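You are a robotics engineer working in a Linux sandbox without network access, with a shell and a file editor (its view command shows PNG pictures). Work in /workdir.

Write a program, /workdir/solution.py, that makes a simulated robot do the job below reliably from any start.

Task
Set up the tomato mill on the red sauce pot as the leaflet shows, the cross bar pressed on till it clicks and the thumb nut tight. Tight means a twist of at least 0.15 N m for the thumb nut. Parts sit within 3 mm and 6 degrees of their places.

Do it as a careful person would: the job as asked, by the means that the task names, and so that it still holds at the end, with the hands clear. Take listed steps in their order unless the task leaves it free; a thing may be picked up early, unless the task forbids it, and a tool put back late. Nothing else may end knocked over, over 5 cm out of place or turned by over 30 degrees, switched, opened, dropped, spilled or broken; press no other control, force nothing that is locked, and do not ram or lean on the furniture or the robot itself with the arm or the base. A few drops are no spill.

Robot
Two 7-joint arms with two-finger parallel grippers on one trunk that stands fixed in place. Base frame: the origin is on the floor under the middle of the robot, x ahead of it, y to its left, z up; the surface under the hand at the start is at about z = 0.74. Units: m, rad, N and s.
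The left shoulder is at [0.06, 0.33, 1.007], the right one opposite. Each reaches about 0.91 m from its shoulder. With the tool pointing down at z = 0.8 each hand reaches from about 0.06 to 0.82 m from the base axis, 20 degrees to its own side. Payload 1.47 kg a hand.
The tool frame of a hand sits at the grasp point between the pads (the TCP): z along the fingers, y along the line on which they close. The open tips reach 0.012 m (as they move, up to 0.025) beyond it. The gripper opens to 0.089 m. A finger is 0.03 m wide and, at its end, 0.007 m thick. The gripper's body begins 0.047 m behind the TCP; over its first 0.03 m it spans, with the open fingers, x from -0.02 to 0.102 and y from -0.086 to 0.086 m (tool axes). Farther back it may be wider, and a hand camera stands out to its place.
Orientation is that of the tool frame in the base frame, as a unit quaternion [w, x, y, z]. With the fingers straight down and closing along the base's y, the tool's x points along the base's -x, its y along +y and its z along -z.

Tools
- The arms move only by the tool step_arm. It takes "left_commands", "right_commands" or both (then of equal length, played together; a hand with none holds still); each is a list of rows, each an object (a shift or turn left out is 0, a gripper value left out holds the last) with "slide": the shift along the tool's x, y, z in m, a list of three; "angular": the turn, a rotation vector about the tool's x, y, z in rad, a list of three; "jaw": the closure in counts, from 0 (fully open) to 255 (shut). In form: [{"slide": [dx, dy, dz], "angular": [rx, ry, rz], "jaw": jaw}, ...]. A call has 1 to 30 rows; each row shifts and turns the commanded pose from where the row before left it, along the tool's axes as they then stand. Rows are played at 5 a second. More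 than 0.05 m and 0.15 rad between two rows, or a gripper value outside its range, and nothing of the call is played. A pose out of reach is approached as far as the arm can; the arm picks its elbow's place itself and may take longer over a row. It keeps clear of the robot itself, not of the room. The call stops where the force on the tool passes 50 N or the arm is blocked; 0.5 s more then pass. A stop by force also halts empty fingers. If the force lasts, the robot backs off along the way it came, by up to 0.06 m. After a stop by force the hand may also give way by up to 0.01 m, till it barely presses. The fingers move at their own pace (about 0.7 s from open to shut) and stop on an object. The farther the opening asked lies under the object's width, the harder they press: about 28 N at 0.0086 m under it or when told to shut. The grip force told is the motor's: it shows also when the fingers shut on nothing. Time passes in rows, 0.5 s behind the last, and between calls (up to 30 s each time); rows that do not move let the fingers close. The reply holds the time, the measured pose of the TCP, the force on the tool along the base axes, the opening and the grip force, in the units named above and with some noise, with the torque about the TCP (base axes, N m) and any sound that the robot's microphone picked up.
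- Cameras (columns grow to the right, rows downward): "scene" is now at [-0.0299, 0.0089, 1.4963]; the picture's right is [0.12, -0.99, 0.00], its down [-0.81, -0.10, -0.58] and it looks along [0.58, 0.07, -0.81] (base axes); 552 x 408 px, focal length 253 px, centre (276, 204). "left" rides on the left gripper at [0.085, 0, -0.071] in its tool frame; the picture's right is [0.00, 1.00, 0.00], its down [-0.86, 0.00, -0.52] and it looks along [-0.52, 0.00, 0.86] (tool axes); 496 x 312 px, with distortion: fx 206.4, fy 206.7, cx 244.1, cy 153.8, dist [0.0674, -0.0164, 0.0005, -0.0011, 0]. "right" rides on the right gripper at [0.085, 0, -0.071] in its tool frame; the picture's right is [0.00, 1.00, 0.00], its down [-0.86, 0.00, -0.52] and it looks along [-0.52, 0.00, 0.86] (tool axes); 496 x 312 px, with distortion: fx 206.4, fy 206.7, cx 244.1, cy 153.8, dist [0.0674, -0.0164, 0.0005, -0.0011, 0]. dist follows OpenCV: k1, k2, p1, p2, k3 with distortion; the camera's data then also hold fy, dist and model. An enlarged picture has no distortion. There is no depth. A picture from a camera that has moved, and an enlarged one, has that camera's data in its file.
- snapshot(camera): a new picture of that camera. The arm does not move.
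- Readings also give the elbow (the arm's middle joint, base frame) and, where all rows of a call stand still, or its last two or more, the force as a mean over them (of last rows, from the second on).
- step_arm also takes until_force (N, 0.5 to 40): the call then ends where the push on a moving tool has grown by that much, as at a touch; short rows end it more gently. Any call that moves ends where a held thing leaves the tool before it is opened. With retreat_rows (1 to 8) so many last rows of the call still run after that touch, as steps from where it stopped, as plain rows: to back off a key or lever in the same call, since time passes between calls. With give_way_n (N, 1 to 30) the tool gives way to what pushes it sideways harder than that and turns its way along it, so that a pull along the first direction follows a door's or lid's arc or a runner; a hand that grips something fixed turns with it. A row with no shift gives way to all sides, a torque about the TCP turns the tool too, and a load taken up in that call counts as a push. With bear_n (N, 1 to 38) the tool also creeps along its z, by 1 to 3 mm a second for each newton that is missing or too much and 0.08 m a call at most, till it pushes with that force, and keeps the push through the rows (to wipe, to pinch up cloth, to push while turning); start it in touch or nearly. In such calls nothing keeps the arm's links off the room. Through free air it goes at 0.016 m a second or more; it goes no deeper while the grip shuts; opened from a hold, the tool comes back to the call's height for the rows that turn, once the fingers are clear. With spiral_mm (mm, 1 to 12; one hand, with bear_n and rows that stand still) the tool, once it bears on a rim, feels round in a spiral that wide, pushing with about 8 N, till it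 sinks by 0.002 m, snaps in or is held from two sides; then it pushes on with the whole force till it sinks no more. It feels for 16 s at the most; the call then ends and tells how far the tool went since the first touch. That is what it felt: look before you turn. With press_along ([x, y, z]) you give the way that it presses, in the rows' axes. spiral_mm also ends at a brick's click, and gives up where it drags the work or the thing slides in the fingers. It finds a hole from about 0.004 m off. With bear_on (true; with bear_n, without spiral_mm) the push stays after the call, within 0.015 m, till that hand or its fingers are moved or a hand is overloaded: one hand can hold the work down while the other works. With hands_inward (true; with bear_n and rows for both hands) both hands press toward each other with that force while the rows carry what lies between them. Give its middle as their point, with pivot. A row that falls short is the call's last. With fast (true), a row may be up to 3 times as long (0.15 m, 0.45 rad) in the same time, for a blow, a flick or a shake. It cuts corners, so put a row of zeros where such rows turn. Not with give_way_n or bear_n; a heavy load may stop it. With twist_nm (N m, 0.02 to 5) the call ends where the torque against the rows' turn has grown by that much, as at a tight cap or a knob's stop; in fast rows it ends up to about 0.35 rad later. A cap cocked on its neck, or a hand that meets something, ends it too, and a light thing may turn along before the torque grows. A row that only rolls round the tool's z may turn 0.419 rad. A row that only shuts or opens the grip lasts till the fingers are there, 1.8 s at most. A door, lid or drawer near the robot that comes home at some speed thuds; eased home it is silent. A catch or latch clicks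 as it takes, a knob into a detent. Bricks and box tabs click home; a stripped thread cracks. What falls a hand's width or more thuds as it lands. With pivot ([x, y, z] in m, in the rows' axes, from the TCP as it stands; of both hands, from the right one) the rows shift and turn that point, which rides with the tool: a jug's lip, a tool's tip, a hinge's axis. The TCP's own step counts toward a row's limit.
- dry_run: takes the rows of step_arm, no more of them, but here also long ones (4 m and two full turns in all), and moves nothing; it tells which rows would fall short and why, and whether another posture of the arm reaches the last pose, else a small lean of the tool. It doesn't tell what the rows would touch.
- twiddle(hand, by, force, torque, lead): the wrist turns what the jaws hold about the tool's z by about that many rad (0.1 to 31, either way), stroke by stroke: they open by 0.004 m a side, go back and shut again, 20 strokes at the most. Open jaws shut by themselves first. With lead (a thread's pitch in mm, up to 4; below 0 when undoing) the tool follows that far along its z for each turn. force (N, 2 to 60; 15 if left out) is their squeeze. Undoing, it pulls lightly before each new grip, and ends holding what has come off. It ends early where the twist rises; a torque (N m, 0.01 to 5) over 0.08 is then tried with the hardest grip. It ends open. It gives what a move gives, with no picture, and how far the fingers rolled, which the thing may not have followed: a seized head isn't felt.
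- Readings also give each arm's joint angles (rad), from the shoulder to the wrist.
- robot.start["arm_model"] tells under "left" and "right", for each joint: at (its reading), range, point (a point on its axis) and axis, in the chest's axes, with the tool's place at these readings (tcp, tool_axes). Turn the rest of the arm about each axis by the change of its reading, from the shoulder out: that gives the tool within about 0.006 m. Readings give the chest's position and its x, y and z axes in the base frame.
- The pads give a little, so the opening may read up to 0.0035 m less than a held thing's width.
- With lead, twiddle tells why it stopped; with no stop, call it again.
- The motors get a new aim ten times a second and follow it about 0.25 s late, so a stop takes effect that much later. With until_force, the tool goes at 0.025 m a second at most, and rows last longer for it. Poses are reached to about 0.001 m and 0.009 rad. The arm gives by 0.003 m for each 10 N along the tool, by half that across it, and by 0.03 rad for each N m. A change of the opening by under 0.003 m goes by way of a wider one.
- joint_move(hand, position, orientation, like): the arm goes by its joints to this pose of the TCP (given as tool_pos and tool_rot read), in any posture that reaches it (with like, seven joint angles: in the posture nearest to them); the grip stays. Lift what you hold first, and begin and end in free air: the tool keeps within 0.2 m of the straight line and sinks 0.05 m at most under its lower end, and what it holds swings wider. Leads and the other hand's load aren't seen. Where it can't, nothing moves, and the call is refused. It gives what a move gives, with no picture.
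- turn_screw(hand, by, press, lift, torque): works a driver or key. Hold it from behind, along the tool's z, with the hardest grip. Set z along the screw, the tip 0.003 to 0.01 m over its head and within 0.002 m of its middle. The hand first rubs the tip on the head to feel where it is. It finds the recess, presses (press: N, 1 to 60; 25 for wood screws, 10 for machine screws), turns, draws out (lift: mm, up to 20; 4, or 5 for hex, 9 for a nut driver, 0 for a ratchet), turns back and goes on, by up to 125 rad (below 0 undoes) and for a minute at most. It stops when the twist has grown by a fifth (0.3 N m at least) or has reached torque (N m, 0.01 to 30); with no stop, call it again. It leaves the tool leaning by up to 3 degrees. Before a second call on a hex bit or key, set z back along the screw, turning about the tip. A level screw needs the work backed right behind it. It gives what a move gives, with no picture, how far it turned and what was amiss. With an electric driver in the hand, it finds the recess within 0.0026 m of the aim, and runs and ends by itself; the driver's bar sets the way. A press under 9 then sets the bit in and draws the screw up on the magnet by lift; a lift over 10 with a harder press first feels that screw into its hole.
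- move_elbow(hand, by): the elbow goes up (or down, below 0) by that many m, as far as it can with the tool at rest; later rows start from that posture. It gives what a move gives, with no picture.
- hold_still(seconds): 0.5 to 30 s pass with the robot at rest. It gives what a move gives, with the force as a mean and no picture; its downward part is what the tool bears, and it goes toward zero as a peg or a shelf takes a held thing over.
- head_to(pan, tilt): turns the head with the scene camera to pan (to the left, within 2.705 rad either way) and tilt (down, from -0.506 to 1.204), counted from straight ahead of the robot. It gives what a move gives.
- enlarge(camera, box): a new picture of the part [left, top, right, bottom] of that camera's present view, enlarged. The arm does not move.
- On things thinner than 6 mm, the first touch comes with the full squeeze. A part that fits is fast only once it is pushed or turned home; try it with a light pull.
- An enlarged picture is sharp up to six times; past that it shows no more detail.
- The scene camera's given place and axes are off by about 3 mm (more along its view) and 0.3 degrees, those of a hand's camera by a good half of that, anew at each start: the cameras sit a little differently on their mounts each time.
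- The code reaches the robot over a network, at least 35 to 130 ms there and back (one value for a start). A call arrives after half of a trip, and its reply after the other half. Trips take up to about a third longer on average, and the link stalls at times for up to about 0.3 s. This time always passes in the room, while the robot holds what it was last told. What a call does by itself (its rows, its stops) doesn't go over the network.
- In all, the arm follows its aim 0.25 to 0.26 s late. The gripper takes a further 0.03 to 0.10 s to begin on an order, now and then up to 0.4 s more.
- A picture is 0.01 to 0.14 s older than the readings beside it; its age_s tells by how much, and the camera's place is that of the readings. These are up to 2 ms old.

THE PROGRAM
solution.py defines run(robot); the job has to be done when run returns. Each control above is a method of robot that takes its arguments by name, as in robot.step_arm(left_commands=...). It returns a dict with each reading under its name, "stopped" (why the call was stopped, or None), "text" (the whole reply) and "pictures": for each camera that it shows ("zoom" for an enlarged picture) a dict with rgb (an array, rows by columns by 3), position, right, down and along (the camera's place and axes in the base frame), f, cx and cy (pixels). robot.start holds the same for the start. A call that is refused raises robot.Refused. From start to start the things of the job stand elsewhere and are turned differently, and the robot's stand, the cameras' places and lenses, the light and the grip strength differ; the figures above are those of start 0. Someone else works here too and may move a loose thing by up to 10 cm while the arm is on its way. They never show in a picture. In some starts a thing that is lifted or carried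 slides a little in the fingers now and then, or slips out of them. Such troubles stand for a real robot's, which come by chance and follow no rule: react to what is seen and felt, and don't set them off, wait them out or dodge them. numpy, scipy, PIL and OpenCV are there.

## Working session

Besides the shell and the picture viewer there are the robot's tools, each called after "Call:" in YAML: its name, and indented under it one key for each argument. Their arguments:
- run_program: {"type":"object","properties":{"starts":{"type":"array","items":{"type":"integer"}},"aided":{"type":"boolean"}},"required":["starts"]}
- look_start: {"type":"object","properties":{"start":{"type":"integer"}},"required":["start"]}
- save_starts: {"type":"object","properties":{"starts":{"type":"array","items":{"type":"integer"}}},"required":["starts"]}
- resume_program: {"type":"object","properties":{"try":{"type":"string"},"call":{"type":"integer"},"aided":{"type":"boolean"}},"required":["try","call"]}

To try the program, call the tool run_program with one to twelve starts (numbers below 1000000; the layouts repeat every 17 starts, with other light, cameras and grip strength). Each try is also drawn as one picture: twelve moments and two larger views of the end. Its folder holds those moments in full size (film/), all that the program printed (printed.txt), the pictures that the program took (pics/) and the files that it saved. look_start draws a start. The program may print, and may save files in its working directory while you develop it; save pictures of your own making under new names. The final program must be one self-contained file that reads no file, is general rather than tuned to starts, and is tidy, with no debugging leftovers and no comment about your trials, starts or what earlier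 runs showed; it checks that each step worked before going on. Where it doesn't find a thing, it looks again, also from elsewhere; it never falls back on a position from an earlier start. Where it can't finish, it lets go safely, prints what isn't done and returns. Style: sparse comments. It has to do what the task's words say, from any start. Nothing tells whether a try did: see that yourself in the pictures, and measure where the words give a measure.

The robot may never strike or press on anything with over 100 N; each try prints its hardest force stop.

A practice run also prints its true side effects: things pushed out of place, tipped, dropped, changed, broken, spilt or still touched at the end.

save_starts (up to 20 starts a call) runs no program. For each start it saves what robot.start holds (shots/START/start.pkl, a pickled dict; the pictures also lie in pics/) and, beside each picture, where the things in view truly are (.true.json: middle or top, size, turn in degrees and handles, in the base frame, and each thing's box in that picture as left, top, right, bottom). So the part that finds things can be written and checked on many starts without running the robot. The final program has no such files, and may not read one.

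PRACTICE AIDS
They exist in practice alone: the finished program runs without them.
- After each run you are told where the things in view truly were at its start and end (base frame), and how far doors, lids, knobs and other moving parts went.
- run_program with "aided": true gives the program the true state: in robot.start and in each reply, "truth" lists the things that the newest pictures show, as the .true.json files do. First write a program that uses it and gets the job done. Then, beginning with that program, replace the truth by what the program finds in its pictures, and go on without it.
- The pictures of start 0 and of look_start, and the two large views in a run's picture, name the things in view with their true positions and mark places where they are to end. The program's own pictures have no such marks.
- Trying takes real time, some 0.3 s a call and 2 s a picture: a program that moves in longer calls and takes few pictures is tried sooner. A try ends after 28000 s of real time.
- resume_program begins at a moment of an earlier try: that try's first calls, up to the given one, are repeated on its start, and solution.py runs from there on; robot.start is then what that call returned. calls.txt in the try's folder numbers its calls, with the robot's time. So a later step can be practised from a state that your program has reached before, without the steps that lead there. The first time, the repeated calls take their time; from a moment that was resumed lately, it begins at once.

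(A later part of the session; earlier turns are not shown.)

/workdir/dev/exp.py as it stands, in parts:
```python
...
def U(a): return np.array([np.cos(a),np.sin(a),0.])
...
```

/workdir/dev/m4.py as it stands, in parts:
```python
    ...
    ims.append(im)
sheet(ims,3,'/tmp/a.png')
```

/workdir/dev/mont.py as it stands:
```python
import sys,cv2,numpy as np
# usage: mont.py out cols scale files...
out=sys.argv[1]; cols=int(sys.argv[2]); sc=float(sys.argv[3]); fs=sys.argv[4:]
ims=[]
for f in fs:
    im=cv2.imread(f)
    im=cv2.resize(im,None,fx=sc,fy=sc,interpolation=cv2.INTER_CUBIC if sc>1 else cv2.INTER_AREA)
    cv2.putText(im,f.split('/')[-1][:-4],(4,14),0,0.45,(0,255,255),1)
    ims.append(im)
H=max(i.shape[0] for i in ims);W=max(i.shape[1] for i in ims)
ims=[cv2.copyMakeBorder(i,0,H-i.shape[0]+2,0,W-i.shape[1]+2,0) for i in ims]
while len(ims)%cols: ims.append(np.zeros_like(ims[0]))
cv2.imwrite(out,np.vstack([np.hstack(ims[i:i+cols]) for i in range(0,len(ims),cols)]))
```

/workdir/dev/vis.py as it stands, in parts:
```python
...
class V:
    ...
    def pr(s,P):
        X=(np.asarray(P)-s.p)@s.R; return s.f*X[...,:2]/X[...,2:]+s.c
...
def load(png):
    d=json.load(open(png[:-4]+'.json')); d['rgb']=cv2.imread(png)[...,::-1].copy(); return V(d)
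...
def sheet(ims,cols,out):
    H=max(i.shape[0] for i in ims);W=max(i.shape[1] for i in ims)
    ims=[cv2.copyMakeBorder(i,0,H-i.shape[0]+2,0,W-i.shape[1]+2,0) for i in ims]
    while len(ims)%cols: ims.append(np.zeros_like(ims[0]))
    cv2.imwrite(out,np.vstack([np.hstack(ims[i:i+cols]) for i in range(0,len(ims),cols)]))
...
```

Call:
run_program:
  starts: [17,18,19,20,21,22]
  aided: true

```text
start 17: the program ran to its end; ended at 9 s after 12 calls; force stops 0; side effects: none; picture: runs/008_start17/film.png
truly, at the start (base frame, m): sauce pot middle [0.592, 0.063, 0.79], turned -6.0 degrees; mill bowl middle [0.451, 0.38, 0.788], turned 61.0 degrees; sieve disc middle [0.363, -0.13, 0.751], turned 104.0 degrees; mill paddle middle [0.557, -0.391, 0.8], turned 154.0 degrees; coil spring middle [0.693, -0.247, 0.757], turned 87.0 degrees; mill crank middle [0.332, -0.242, 0.765], turned -6.0 degrees; cross bar middle [0.402, -0.346, 0.744], turned 26.0 degrees; thumb nut middle [0.55, -0.226, 0.75], turned 13.0 degrees; drying board middle [0.635, -0.185, 0.754], turned -90.0 degrees
truly, at the end (base frame, m): sauce pot middle [0.592, 0.063, 0.79], turned -6.0 degrees; mill bowl middle [0.451, 0.38, 0.788], turned 61.0 degrees; sieve disc middle [0.363, -0.13, 0.751], turned 104.0 degrees; mill paddle middle [0.557, -0.391, 0.8], turned 154.0 degrees; coil spring middle [0.693, -0.247, 0.757], turned 87.0 degrees; mill crank middle [0.332, -0.242, 0.765], turned -6.0 degrees; cross bar middle [0.402, -0.346, 0.744], turned 26.0 degrees; thumb nut middle [0.55, -0.226, 0.75], turned 13.0 degrees
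left jm err mm [-0.4 -0.1  0.7] mrad [-2.2  1.8  2.3] [ 0.01  0.   -0.   -0.    0.    0.    0.  ] None t 3.5
right jm err mm [-0.3  0.  -0.2] mrad [-2.  -0.1 -4. ] [-0.02 -0.    0.01  0.    0.01  0.   -0.01] None t 7.5
dict_keys([]) []
4 2

start 18: the program ran to its end; ended at 9 s after 12 calls; force stops 0; side effects: none; picture: runs/008_start18/film.png
truly, at the start (base frame, m): sauce pot middle [0.664, 0.075, 0.79], turned -1.0 degrees; mill bowl middle [0.619, 0.381, 0.788], turned -3.0 degrees; sieve disc middle [0.422, -0.063, 0.751], turned 69.0 degrees; mill paddle middle [0.573, -0.414, 0.8], turned -94.0 degrees; coil spring middle [0.758, -0.272, 0.769], turned -109.0 degrees; mill crank middle [0.643, -0.192, 0.765], turned -1.0 degrees; cross bar middle [0.578, -0.361, 0.744], turned -26.0 degrees; thumb nut middle [0.629, -0.101, 0.75], turned -59.0 degrees
truly, at the end (base frame, m): sauce pot middle [0.664, 0.075, 0.79], turned -1.0 degrees; mill bowl middle [0.619, 0.381, 0.788], turned -3.0 degrees; sieve disc middle [0.422, -0.063, 0.751], turned 69.0 degrees; mill paddle middle [0.573, -0.414, 0.8], turned -94.0 degrees; coil spring middle [0.758, -0.272, 0.769], turned -109.0 degrees; mill crank middle [0.643, -0.192, 0.765], turned -1.0 degrees; cross bar middle [0.578, -0.361, 0.744], turned -26.0 degrees; thumb nut middle [0.629, -0.101, 0.75], turned -59.0 degrees
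left jm err mm [-0.3  0.4  0.4] mrad [ 0.4 -4.  -1.7] [-0. -0.  0.  0.  0. -0. -0.] None t 3.5
right jm err mm [ 0.  -0.4 -0.2] mrad [ 2.2 -3.9  0. ] [-0.03 -0.    0.01  0.    0.01 -0.01 -0.01] None t 7.3
dict_keys([]) []
4 2

start 19: the program ran to its end; ended at 9 s after 12 calls; force stops 0; side effects: none; picture: runs/008_start19/film.png
truly, at the start (base frame, m): sauce pot middle [0.61, 0.08, 0.79], turned 0.0 degrees; mill bowl middle [0.629, 0.387, 0.788], turned -48.0 degrees; sieve disc middle [0.551, -0.104, 0.751], turned 21.0 degrees; mill paddle middle [0.654, -0.38, 0.8], turned -128.0 degrees; coil spring middle [0.781, -0.213, 0.757], turned -88.0 degrees; mill crank middle [0.5, -0.256, 0.765], turned 111.0 degrees; cross bar middle [0.49, -0.361, 0.744], turned 0.0 degrees; thumb nut middle [0.585, -0.258, 0.75], turned 55.0 degrees; drying board middle [0.685, -0.185, 0.754], turned -90.0 degrees
truly, at the end (base frame, m): sauce pot middle [0.61, 0.08, 0.79], turned 0.0 degrees; mill bowl middle [0.629, 0.387, 0.788], turned -48.0 degrees; sieve disc middle [0.551, -0.104, 0.751], turned 21.0 degrees; mill paddle middle [0.654, -0.38, 0.8], turned -128.0 degrees; coil spring middle [0.781, -0.213, 0.757], turned -88.0 degrees; mill crank middle [0.5, -0.256, 0.765], turned 111.0 degrees; cross bar middle [0.49, -0.361, 0.744], turned 0.0 degrees; thumb nut middle [0.585, -0.258, 0.75], turned 55.0 degrees
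left jm err mm [0.2 0.2 0.2] mrad [-5.8 -2.6  2.3] [-0. -0. -0.  0.  0. -0. -0.] None t 3.5
right jm err mm [-0.3 -0.4 -0.5] mrad [1.8 4.1 0. ] [-0.01  0.    0.    0.    0.01  0.   -0.01] None t 7.5
dict_keys([]) []
4 2

start 20: the program ran to its end; ended at 11 s after 13 calls; force stops 0; side effects: none; picture: runs/008_start20/film.png
truly, at the start (base frame, m): sauce pot middle [0.616, 0.065, 0.79], turned -3.0 degrees; mill bowl middle [0.673, 0.363, 0.788], turned -55.0 degrees; sieve disc middle [0.528, -0.174, 0.751], turned 13.0 degrees; mill paddle middle [0.648, -0.401, 0.8], turned -93.0 degrees; coil spring middle [0.73, -0.092, 0.757], turned 43.0 degrees; mill crank middle [0.424, -0.035, 0.765], turned 85.0 degrees; cross bar middle [0.632, -0.466, 0.744], turned -16.0 degrees; thumb nut middle [0.783, -0.338, 0.75], turned -44.0 degrees; drying board middle [0.678, -0.233, 0.754], turned -88.0 degrees
truly, at the end (base frame, m): sauce pot middle [0.616, 0.065, 0.79], turned -3.0 degrees; mill bowl middle [0.673, 0.363, 0.788], turned -55.0 degrees; sieve disc middle [0.528, -0.174, 0.751], turned 13.0 degrees; mill paddle middle [0.648, -0.401, 0.8], turned -93.0 degrees; coil spring middle [0.73, -0.092, 0.757], turned 43.0 degrees; mill crank middle [0.424, -0.035, 0.765], turned 85.0 degrees; cross bar middle [0.632, -0.466, 0.744], turned -16.0 degrees; thumb nut middle [0.783, -0.338, 0.75], turned -44.0 degrees
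left jm err mm [-0.4 -0.3  0.5] mrad [-2.  -0.2  4.3] [ 0.03 -0.   -0.02 -0.   -0.    0.    0.01] None t 3.6
right jm err mm [-0.2 -0.1 -0.2] mrad [ 2.   0.1 -4. ] [-0.02 -0.    0.01  0.    0.01 -0.   -0.01] None t 8.7
dict_keys([]) []
4 2

start 21: the program ran to its end; ended at 11 s after 13 calls; force stops 0; side effects: none; picture: runs/008_start21/film.png
truly, at the start (base frame, m): sauce pot middle [0.579, 0.031, 0.79], turned 1.0 degrees; mill bowl middle [0.474, 0.352, 0.788], turned 25.0 degrees; sieve disc middle [0.442, -0.164, 0.751], turned -44.0 degrees; mill paddle middle [0.582, -0.494, 0.801], turned 22.0 degrees; coil spring middle [0.726, -0.334, 0.757], turned -17.0 degrees; mill crank middle [0.464, -0.32, 0.765], turned 56.0 degrees; cross bar middle [0.527, -0.424, 0.744], turned -14.0 degrees; thumb nut middle [0.36, -0.021, 0.75], turned -124.0 degrees
truly, at the end (base frame, m): sauce pot middle [0.579, 0.031, 0.79], turned 1.0 degrees; mill bowl middle [0.474, 0.352, 0.788], turned 25.0 degrees; sieve disc middle [0.442, -0.164, 0.751], turned -44.0 degrees; mill paddle middle [0.582, -0.494, 0.801], turned 22.0 degrees; coil spring middle [0.726, -0.334, 0.757], turned -17.0 degrees; mill crank middle [0.464, -0.32, 0.765], turned 56.0 degrees; cross bar middle [0.527, -0.424, 0.744], turned -14.0 degrees; thumb nut middle [0.36, -0.021, 0.75], turned -124.0 degrees
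left jm err mm [-0.1 -0.6  0.3] mrad [3.8 2.4 0.3] [ 0.01  0.   -0.   -0.   -0.01  0.    0.01] None t 3.4
right jm err mm [ 0.  -0.6 -0.5] mrad [0. 0. 2.] [-0.03 -0.    0.02  0.    0.01 -0.   -0.01] None t 8.6
dict_keys([]) []
4 2

start 22: the program ran to its end; ended at 9 s after 12 calls; force stops 0; side effects: none; picture: runs/008_start22/film.png
truly, at the start (base frame, m): sauce pot middle [0.63, 0.08, 0.79], turned -7.0 degrees; mill bowl middle [0.503, 0.406, 0.788], turned 28.0 degrees; sieve disc middle [0.421, -0.124, 0.751], turned 177.0 degrees; mill paddle middle [0.598, -0.362, 0.801], turned -143.0 degrees; coil spring middle [0.603, -0.064, 0.757], turned -97.0 degrees; mill crank middle [0.565, -0.135, 0.765], turned 155.0 degrees; cross bar middle [0.568, -0.406, 0.744], turned -33.0 degrees; thumb nut middle [0.465, -0.229, 0.75], turned -76.0 degrees
truly, at the end (base frame, m): sauce pot middle [0.63, 0.08, 0.79], turned -7.0 degrees; mill bowl middle [0.503, 0.406, 0.788], turned 28.0 degrees; sieve disc middle [0.421, -0.124, 0.751], turned 177.0 degrees; mill paddle middle [0.598, -0.362, 0.801], turned -143.0 degrees; coil spring middle [0.603, -0.064, 0.757], turned -97.0 degrees; mill crank middle [0.565, -0.135, 0.765], turned 155.0 degrees; cross bar middle [0.568, -0.406, 0.744], turned -33.0 degrees; thumb nut middle [0.465, -0.229, 0.75], turned -76.0 degrees
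left jm err mm [-0.5  0.1  0.1] mrad [ 0.4 -4.   6.3] [ 0.   -0.01  0.    0.   -0.   -0.    0.  ] None t 3.5
right jm err mm [-0.2 -0.5  0.4] mrad [-2.1  1.9 -2. ] [-0.03  0.    0.01 -0.    0.01  0.   -0.01] None t 7.4
dict_keys([]) []
4 2
```

```bash
cd /workdir; ls runs
```

```text
002_start0
003_start0
004_start0
005_start0
006_start0
007_start0
007_start17
008_start17
008_start18
008_start19
008_start20
008_start21
008_start22
```

Call:
run_program:
  starts: [23,24,25,26,27,28,29,30,31,32,33]
  aided: true

```text
start 23: the program ran to its end; ended at 10 s after 13 calls; force stops 0; side effects: none; picture: runs/009_start23/film.png
truly, at the start (base frame, m): sauce pot middle [0.554, -0.028, 0.79], turned -1.0 degrees; mill bowl middle [0.503, 0.296, 0.788], turned -123.0 degrees; sieve disc middle [0.489, -0.217, 0.751], turned -33.0 degrees; mill paddle middle [0.625, -0.427, 0.8], turned -166.0 degrees; coil spring middle [0.676, -0.145, 0.757], turned 6.0 degrees; mill crank middle [0.476, -0.414, 0.765], turned -113.0 degrees; cross bar middle [0.537, -0.542, 0.744], turned 179.0 degrees; thumb nut middle [0.286, -0.394, 0.75], turned 163.0 degrees; tomato mill leaflet middle [0.839, 0.022, 0.873], turned -93.0 degrees
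truly, at the end (base frame, m): sauce pot middle [0.554, -0.028, 0.79], turned -1.0 degrees; mill bowl middle [0.503, 0.296, 0.788], turned -123.0 degrees; sieve disc middle [0.489, -0.217, 0.751], turned -33.0 degrees; mill paddle middle [0.625, -0.427, 0.8], turned -166.0 degrees; coil spring middle [0.676, -0.145, 0.757], turned 6.0 degrees; mill crank middle [0.476, -0.414, 0.765], turned -113.0 degrees; cross bar middle [0.537, -0.542, 0.744], turned 179.0 degrees; thumb nut middle [0.286, -0.394, 0.75], turned 163.0 degrees
left jm err mm [0.3 0.5 0.4] mrad [ 2.4 -3.8  0.3] [-0.01 -0.    0.01  0.    0.   -0.   -0.01] None t 3.3
right jm err mm [ 0.5 -0.2  0. ] mrad [-1.8 -4.1  4. ] [-0.02 -0.    0.01  0.    0.   -0.   -0.01] None t 8.4
dict_keys([]) []
4 2

start 24: the program ran to its end; ended at 9 s after 12 calls; force stops 0; side effects: none; picture: runs/009_start24/film.png
truly, at the start (base frame, m): sauce pot middle [0.571, 0.041, 0.79], turned -4.0 degrees; mill bowl middle [0.661, 0.352, 0.788], turned -50.0 degrees; sieve disc middle [0.367, -0.194, 0.751], turned 66.0 degrees; mill paddle middle [0.344, -0.374, 0.801], turned -60.0 degrees; coil spring middle [0.528, -0.086, 0.757], turned -158.0 degrees; mill crank middle [0.697, -0.436, 0.765], turned 138.0 degrees; cross bar middle [0.487, -0.386, 0.744], turned 10.0 degrees; thumb nut middle [0.805, -0.043, 0.75], turned -124.0 degrees
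truly, at the end (base frame, m): sauce pot middle [0.571, 0.041, 0.79], turned -4.0 degrees; mill bowl middle [0.661, 0.352, 0.788], turned -50.0 degrees; sieve disc middle [0.367, -0.194, 0.751], turned 66.0 degrees; mill paddle middle [0.344, -0.374, 0.801], turned -60.0 degrees; coil spring middle [0.528, -0.086, 0.757], turned -158.0 degrees; mill crank middle [0.697, -0.436, 0.765], turned 138.0 degrees; cross bar middle [0.487, -0.386, 0.744], turned 10.0 degrees; thumb nut middle [0.805, -0.043, 0.75], turned -124.0 degrees
left jm err mm [-0.7  0.2  0. ] mrad [-4.2  1.6  4.3] [ 0.01 -0.   -0.01 -0.   -0.    0.    0.01] None t 3.5
right jm err mm [ 0.1  0.5 -0.6] mrad [ 0.2 -4.  -4. ] [-0.03 -0.    0.02  0.01  0.01 -0.01 -0.01] None t 7.3
dict_keys([]) []
4 2

start 25: the program ran to its end; ended at 10 s after 13 calls; force stops 0; side effects: none; picture: runs/009_start25/film.png
truly, at the start (base frame, m): sauce pot middle [0.56, 0.08, 0.79], turned 0.0 degrees; mill bowl middle [0.568, 0.362, 0.788], turned 107.0 degrees; sieve disc middle [0.321, -0.035, 0.751], turned 87.0 degrees; mill paddle middle [0.714, -0.102, 0.8], turned -87.0 degrees; coil spring middle [0.585, -0.319, 0.748], turned 6.0 degrees; mill crank middle [0.376, -0.43, 0.765], turned 156.0 degrees; cross bar middle [0.527, -0.352, 0.744], turned 1.0 degrees; thumb nut middle [0.331, -0.206, 0.75], turned -146.0 degrees; drying board middle [0.619, -0.193, 0.754], turned -95.0 degrees
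truly, at the end (base frame, m): sauce pot middle [0.56, 0.08, 0.79], turned 0.0 degrees; mill bowl middle [0.568, 0.362, 0.788], turned 107.0 degrees; sieve disc middle [0.321, -0.035, 0.751], turned 87.0 degrees; mill paddle middle [0.714, -0.102, 0.8], turned -87.0 degrees; coil spring middle [0.585, -0.319, 0.748], turned 6.0 degrees; mill crank middle [0.376, -0.43, 0.765], turned 156.0 degrees; cross bar middle [0.527, -0.352, 0.744], turned 1.0 degrees; thumb nut middle [0.331, -0.206, 0.75], turned -146.0 degrees
left jm err mm [-0.6  0.3 -0.1] mrad [2.  0.2 2.3] [ 0. -0.  0.  0. -0. -0.  0.] None t 3.3
right jm err mm [-0.3 -0.1 -0.1] mrad [-4.  -0.2  2. ] [-0.01 -0.    0.01 -0.    0.   -0.   -0.01] None t 8.6
dict_keys([]) []
4 2

start 26: the program ran to its end; ended at 10 s after 13 calls; force stops 0; side effects: none; picture: runs/009_start26/film.png
truly, at the start (base frame, m): sauce pot middle [0.686, -0.107, 0.79], turned -5.0 degrees; mill bowl middle [0.691, 0.161, 0.788], turned -84.0 degrees; sieve disc middle [0.564, -0.305, 0.751], turned -16.0 degrees; mill paddle middle [0.724, -0.577, 0.8], turned 94.0 degrees; coil spring middle [0.546, -0.56, 0.757], turned -168.0 degrees; mill crank middle [0.61, -0.458, 0.765], turned -108.0 degrees; cross bar middle [0.579, -0.619, 0.744], turned -9.0 degrees; thumb nut middle [0.724, -0.241, 0.75], turned -67.0 degrees
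truly, at the end (base frame, m): sauce pot middle [0.686, -0.107, 0.79], turned -5.0 degrees; mill bowl middle [0.691, 0.161, 0.788], turned -84.0 degrees; sieve disc middle [0.564, -0.305, 0.751], turned -16.0 degrees; mill paddle middle [0.724, -0.577, 0.8], turned 94.0 degrees; coil spring middle [0.546, -0.56, 0.757], turned -168.0 degrees; mill crank middle [0.61, -0.458, 0.765], turned -108.0 degrees; cross bar middle [0.579, -0.619, 0.744], turned -9.0 degrees; thumb nut middle [0.724, -0.241, 0.75], turned -67.0 degrees
left jm err mm [-0.5 -0.2  0.2] mrad [ 4.2 -1.6  4.3] [ 0.01 -0.   -0.    0.   -0.01 -0.    0.01] None t 3.2
right jm err mm [0.2 0.  0.5] mrad [ 2.1 -1.9 -2. ] [-0.02 -0.    0.01 -0.    0.01 -0.   -0.01] None t 8.6
dict_keys([]) []
4 2

start 27: the program ran to its end; ended at 10 s after 13 calls; force stops 0; side effects: none; picture: runs/009_start27/film.png
truly, at the start (base frame, m): sauce pot middle [0.459, 0.029, 0.79], turned -171.0 degrees; mill bowl middle [0.608, 0.337, 0.788], turned -67.0 degrees; sieve disc middle [0.368, -0.165, 0.751], turned 103.0 degrees; mill paddle middle [0.731, -0.277, 0.801], turned -147.0 degrees; coil spring middle [0.527, -0.545, 0.757], turned 64.0 degrees; mill crank middle [0.411, -0.334, 0.765], turned -161.0 degrees; cross bar middle [0.359, -0.451, 0.744], turned 171.0 degrees; thumb nut middle [0.497, -0.255, 0.75], turned -174.0 degrees; drying board middle [0.635, -0.258, 0.754], turned -71.0 degrees
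truly, at the end (base frame, m): sauce pot middle [0.459, 0.029, 0.79], turned -171.0 degrees; mill bowl middle [0.608, 0.337, 0.788], turned -67.0 degrees; sieve disc middle [0.368, -0.165, 0.751], turned 103.0 degrees; mill paddle middle [0.731, -0.277, 0.801], turned -147.0 degrees; coil spring middle [0.527, -0.545, 0.757], turned 64.0 degrees; mill crank middle [0.411, -0.334, 0.765], turned -161.0 degrees; cross bar middle [0.359, -0.451, 0.744], turned 171.0 degrees; thumb nut middle [0.497, -0.255, 0.75], turned -174.0 degrees
left jm err mm [0.1 0.4 0.5] mrad [-4.  -0.4  2.3] [ 0.  0. -0. -0.  0.  0.  0.] None t 3.3
right jm err mm [ 0.  -0.3 -0.5] mrad [ 4.1 -1.8 -4. ] [-0.02 -0.    0.01  0.    0.01 -0.   -0.  ] None t 8.3
dict_keys([]) []
4 2

start 28: the program ran to its end; ended at 11 s after 13 calls; force stops 0; side effects: none; picture: runs/009_start28/film.png
truly, at the start (base frame, m): sauce pot middle [0.548, 0.032, 0.79], turned -176.0 degrees; mill bowl middle [0.616, 0.402, 0.788], turned 109.0 degrees; sieve disc middle [0.471, -0.175, 0.751], turned 63.0 degrees; mill paddle middle [0.773, -0.405, 0.8], turned -79.0 degrees; coil spring middle [0.703, -0.241, 0.748], turned 86.0 degrees; mill crank middle [0.474, -0.343, 0.765], turned 6.0 degrees; cross bar middle [0.558, -0.444, 0.744], turned 2.0 degrees; thumb nut middle [0.675, -0.303, 0.75], turned 163.0 degrees
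truly, at the end (base frame, m): sauce pot middle [0.548, 0.032, 0.79], turned -176.0 degrees; mill bowl middle [0.616, 0.402, 0.788], turned 109.0 degrees; sieve disc middle [0.471, -0.175, 0.751], turned 63.0 degrees; mill paddle middle [0.773, -0.405, 0.8], turned -79.0 degrees; coil spring middle [0.703, -0.241, 0.748], turned 86.0 degrees; mill crank middle [0.474, -0.343, 0.765], turned 6.0 degrees; cross bar middle [0.558, -0.444, 0.744], turned 2.0 degrees; thumb nut middle [0.675, -0.303, 0.75], turned 163.0 degrees
left jm err mm [ 0.2 -0.2 -0.1] mrad [-2.4  3.8  2.3] [ 0.01  0.   -0.01 -0.   -0.    0.    0.01] None t 3.3
right jm err mm [-0.1  0.6 -0.2] mrad [ 0.2 -4.   2. ] [-0.03 -0.    0.02  0.    0.01 -0.   -0.01] None t 8.4
dict_keys([]) []
4 2

start 29: the program ran to its end; ended at 9 s after 12 calls; force stops 0; side effects: none; picture: runs/009_start29/film.png
truly, at the start (base frame, m): sauce pot middle [0.725, 0.113, 0.79], turned 180.0 degrees; mill bowl middle [0.557, 0.397, 0.788], turned -67.0 degrees; sieve disc middle [0.475, -0.065, 0.751], turned -133.0 degrees; mill paddle middle [0.814, -0.062, 0.801], turned -151.0 degrees; coil spring middle [0.698, -0.289, 0.748], turned -1.0 degrees; mill crank middle [0.505, -0.22, 0.765], turned 0.0 degrees; cross bar middle [0.646, -0.32, 0.744], turned -4.0 degrees; thumb nut middle [0.574, -0.38, 0.75], turned -8.0 degrees
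truly, at the end (base frame, m): sauce pot middle [0.725, 0.113, 0.79], turned 180.0 degrees; mill bowl middle [0.557, 0.397, 0.788], turned -67.0 degrees; sieve disc middle [0.475, -0.065, 0.751], turned -133.0 degrees; mill paddle middle [0.814, -0.062, 0.801], turned -151.0 degrees; coil spring middle [0.698, -0.289, 0.748], turned -1.0 degrees; mill crank middle [0.505, -0.22, 0.765], turned 0.0 degrees; cross bar middle [0.646, -0.32, 0.744], turned -4.0 degrees; thumb nut middle [0.574, -0.38, 0.75], turned -8.0 degrees
left jm err mm [-0.4  0.5  0.4] mrad [ 0.4 -4.   0.3] [-0. -0.  0.  0.  0. -0. -0.] None t 3.3
right jm err mm [-0.3 -0.2  0.4] mrad [ 0.2 -4.  -4. ] [-0.03 -0.    0.01  0.    0.01 -0.   -0.01] None t 7.2
dict_keys([]) []
4 2

start 30: the program ran to its end; ended at 11 s after 13 calls; force stops 0; side effects: none; picture: runs/009_start30/film.png
truly, at the start (base frame, m): sauce pot middle [0.65, -0.028, 0.79], turned -95.0 degrees; mill bowl middle [0.562, 0.316, 0.788], turned -136.0 degrees; sieve disc middle [0.359, -0.106, 0.751], turned -16.0 degrees; mill paddle middle [0.493, -0.52, 0.8], turned -80.0 degrees; coil spring middle [0.657, -0.312, 0.769], turned -106.0 degrees; mill crank middle [0.486, -0.255, 0.765], turned -158.0 degrees; cross bar middle [0.345, -0.396, 0.744], turned -9.0 degrees; thumb nut middle [0.478, -0.091, 0.75], turned -143.0 degrees; tomato mill leaflet middle [0.878, -0.006, 0.873], turned -90.0 degrees; drying board middle [0.654, -0.313, 0.754], turned -123.0 degrees
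truly, at the end (base frame, m): sauce pot middle [0.65, -0.028, 0.79], turned -95.0 degrees; mill bowl middle [0.562, 0.316, 0.788], turned -136.0 degrees; sieve disc middle [0.359, -0.106, 0.751], turned -16.0 degrees; mill paddle middle [0.493, -0.52, 0.8], turned -80.0 degrees; coil spring middle [0.657, -0.312, 0.769], turned -106.0 degrees; mill crank middle [0.486, -0.255, 0.765], turned -158.0 degrees; cross bar middle [0.345, -0.396, 0.744], turned -9.0 degrees; thumb nut middle [0.478, -0.091, 0.75], turned -143.0 degrees
left jm err mm [-0.3 -0.1  0.4] mrad [-4.  -0.4  0.3] [-0.01 -0.    0.   -0.    0.01  0.   -0.01] None t 3.4
right jm err mm [0.2 0.4 0. ] mrad [-0.1  2.   2. ] [-0.01  0.    0.01  0.    0.    0.   -0.01] None t 8.7
dict_keys([]) []
4 2

start 31: the program ran to its end; ended at 11 s after 13 calls; force stops 0; side effects: none; picture: runs/009_start31/film.png
truly, at the start (base frame, m): sauce pot middle [0.548, 0.092, 0.79], turned 0.0 degrees; mill bowl middle [0.525, 0.388, 0.788], turned 72.0 degrees; sieve disc middle [0.392, -0.121, 0.751], turned 72.0 degrees; mill paddle middle [0.685, -0.115, 0.812], turned -2.0 degrees; coil spring middle [0.494, -0.165, 0.757], turned -54.0 degrees; mill crank middle [0.513, -0.272, 0.765], turned -10.0 degrees; cross bar middle [0.575, -0.398, 0.744], turned -164.0 degrees; thumb nut middle [0.829, -0.189, 0.75], turned -72.0 degrees; drying board middle [0.641, -0.191, 0.754], turned -90.0 degrees
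truly, at the end (base frame, m): sauce pot middle [0.548, 0.092, 0.79], turned 0.0 degrees; mill bowl middle [0.525, 0.388, 0.788], turned 72.0 degrees; sieve disc middle [0.392, -0.121, 0.751], turned 72.0 degrees; mill paddle middle [0.685, -0.115, 0.812], turned -2.0 degrees; coil spring middle [0.494, -0.165, 0.757], turned -54.0 degrees; mill crank middle [0.513, -0.272, 0.765], turned -10.0 degrees; cross bar middle [0.575, -0.398, 0.744], turned -164.0 degrees
left jm err mm [ 0.1  0.1 -0.4] mrad [ 0.2 -2.   2.3] [ 0.01 -0.   -0.01  0.   -0.   -0.    0.01] None t 3.5
right jm err mm [-0.3  0.1 -0.3] mrad [-4.  -0.2 -4. ] [-0.01 -0.    0.01  0.   -0.    0.    0.  ] None t 8.6
dict_keys([]) []
4 2

start 32: the program ran to its end; ended at 11 s after 13 calls; force stops 0; side effects: none; picture: runs/009_start32/film.png
truly, at the start (base frame, m): sauce pot middle [0.635, 0.008, 0.79], turned 4.0 degrees; mill bowl middle [0.495, 0.297, 0.788], turned -5.0 degrees; sieve disc middle [0.397, -0.293, 0.751], turned 75.0 degrees; mill paddle middle [0.716, -0.175, 0.801], turned 93.0 degrees; coil spring middle [0.665, -0.266, 0.769], turned -134.0 degrees; mill crank middle [0.372, -0.04, 0.765], turned -173.0 degrees; cross bar middle [0.64, -0.426, 0.744], turned -10.0 degrees; thumb nut middle [0.518, -0.525, 0.75], turned 156.0 degrees; drying board middle [0.63, -0.245, 0.754], turned -88.0 degrees
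truly, at the end (base frame, m): sauce pot middle [0.635, 0.008, 0.79], turned 4.0 degrees; mill bowl middle [0.495, 0.297, 0.788], turned -5.0 degrees; sieve disc middle [0.397, -0.293, 0.751], turned 75.0 degrees; mill paddle middle [0.716, -0.175, 0.801], turned 93.0 degrees; coil spring middle [0.665, -0.266, 0.769], turned -134.0 degrees; mill crank middle [0.372, -0.04, 0.765], turned -173.0 degrees; cross bar middle [0.64, -0.426, 0.744], turned -10.0 degrees; thumb nut middle [0.518, -0.525, 0.75], turned 156.0 degrees
left jm err mm [0.  0.4 0.1] mrad [3.8 2.4 4.3] [ 0.  0.  0. -0. -0.  0.  0.] None t 3.3
right jm err mm [-0.3 -0.5  0.2] mrad [-1.8 -4.1 -2. ] [-0.03 -0.    0.01  0.    0.   -0.   -0.01] None t 8.9
dict_keys([]) []
4 2

start 33: the program ran to its end; ended at 11 s after 13 calls; force stops 0; side effects: none; picture: runs/009_start33/film.png
truly, at the start (base frame, m): sauce pot middle [0.533, 0.078, 0.79], turned -4.0 degrees; mill bowl middle [0.533, 0.378, 0.788], turned -72.0 degrees; sieve disc middle [0.438, -0.149, 0.751], turned 51.0 degrees; mill paddle middle [0.714, -0.351, 0.801], turned -6.0 degrees; coil spring middle [0.495, -0.42, 0.765], turned 32.0 degrees; mill crank middle [0.411, -0.292, 0.765], turned -136.0 degrees; cross bar middle [0.436, -0.408, 0.744], turned -14.0 degrees; thumb nut middle [0.639, -0.481, 0.75], turned 21.0 degrees; drying board middle [0.654, -0.25, 0.754], turned -101.0 degrees; tomato mill leaflet middle [0.861, 0.075, 0.873], turned -90.0 degrees
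truly, at the end (base frame, m): sauce pot middle [0.533, 0.078, 0.79], turned -4.0 degrees; mill bowl middle [0.533, 0.378, 0.788], turned -72.0 degrees; sieve disc middle [0.438, -0.149, 0.751], turned 51.0 degrees; mill paddle middle [0.714, -0.351, 0.801], turned -6.0 degrees; coil spring middle [0.495, -0.42, 0.765], turned 32.0 degrees; mill crank middle [0.411, -0.292, 0.765], turned -136.0 degrees; cross bar middle [0.436, -0.408, 0.744], turned -14.0 degrees; thumb nut middle [0.639, -0.481, 0.75], turned 21.0 degrees
left jm err mm [0.  0.9 0.3] mrad [-2.4  3.8  4.3] [-0.01  0.    0.   -0.    0.    0.   -0.  ] None t 3.4
right jm err mm [-0.6 -0.4 -0.3] mrad [-1.8 -4.1  0. ] [-0.02 -0.    0.01  0.    0.01 -0.   -0.01] None t 8.8
dict_keys([]) []
4 2
```

```bash
cd /workdir/dev; cat > m5.py <<'EOF'
from vis import *
import glob
ims=[]
for i in range(17,34):
    d=pickle.load(open(glob.glob(f'../runs/00[89]_start{i}/survey.pkl')[0],'rb'))
    res=0.0016; xs=np.arange(0.93,0.22,-res); ys=np.arange(0.02,-0.72,-res)
    P=np.stack(np.broadcast_arrays(xs[:,None],ys[None,:],0.745),-1); im=np.zeros(P.shape,np.uint8)
    for t in [d['full']]+d['tiles']:
        v=V(t); U=v.pr(P).astype(np.float32); ok=(U[...,0]>1)&(U[...,0]<550)&(U[...,1]>1)&(U[...,1]<406)
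        im[ok]=cv2.remap(v.rgb[...,::-1].copy(),U[...,0],U[...,1],cv2.INTER_LINEAR)[ok]
    cv2.putText(im,str(i-17),(5,20),0,0.6,(0,255,255),2)
    ims.append(im)
sheet([ims[i] for i in (1,3,4,5,6,7,8,9,10,11,12,16)],4,'/tmp/a.png')
EOF
python3 m5.py
```

```text
(no output)
```

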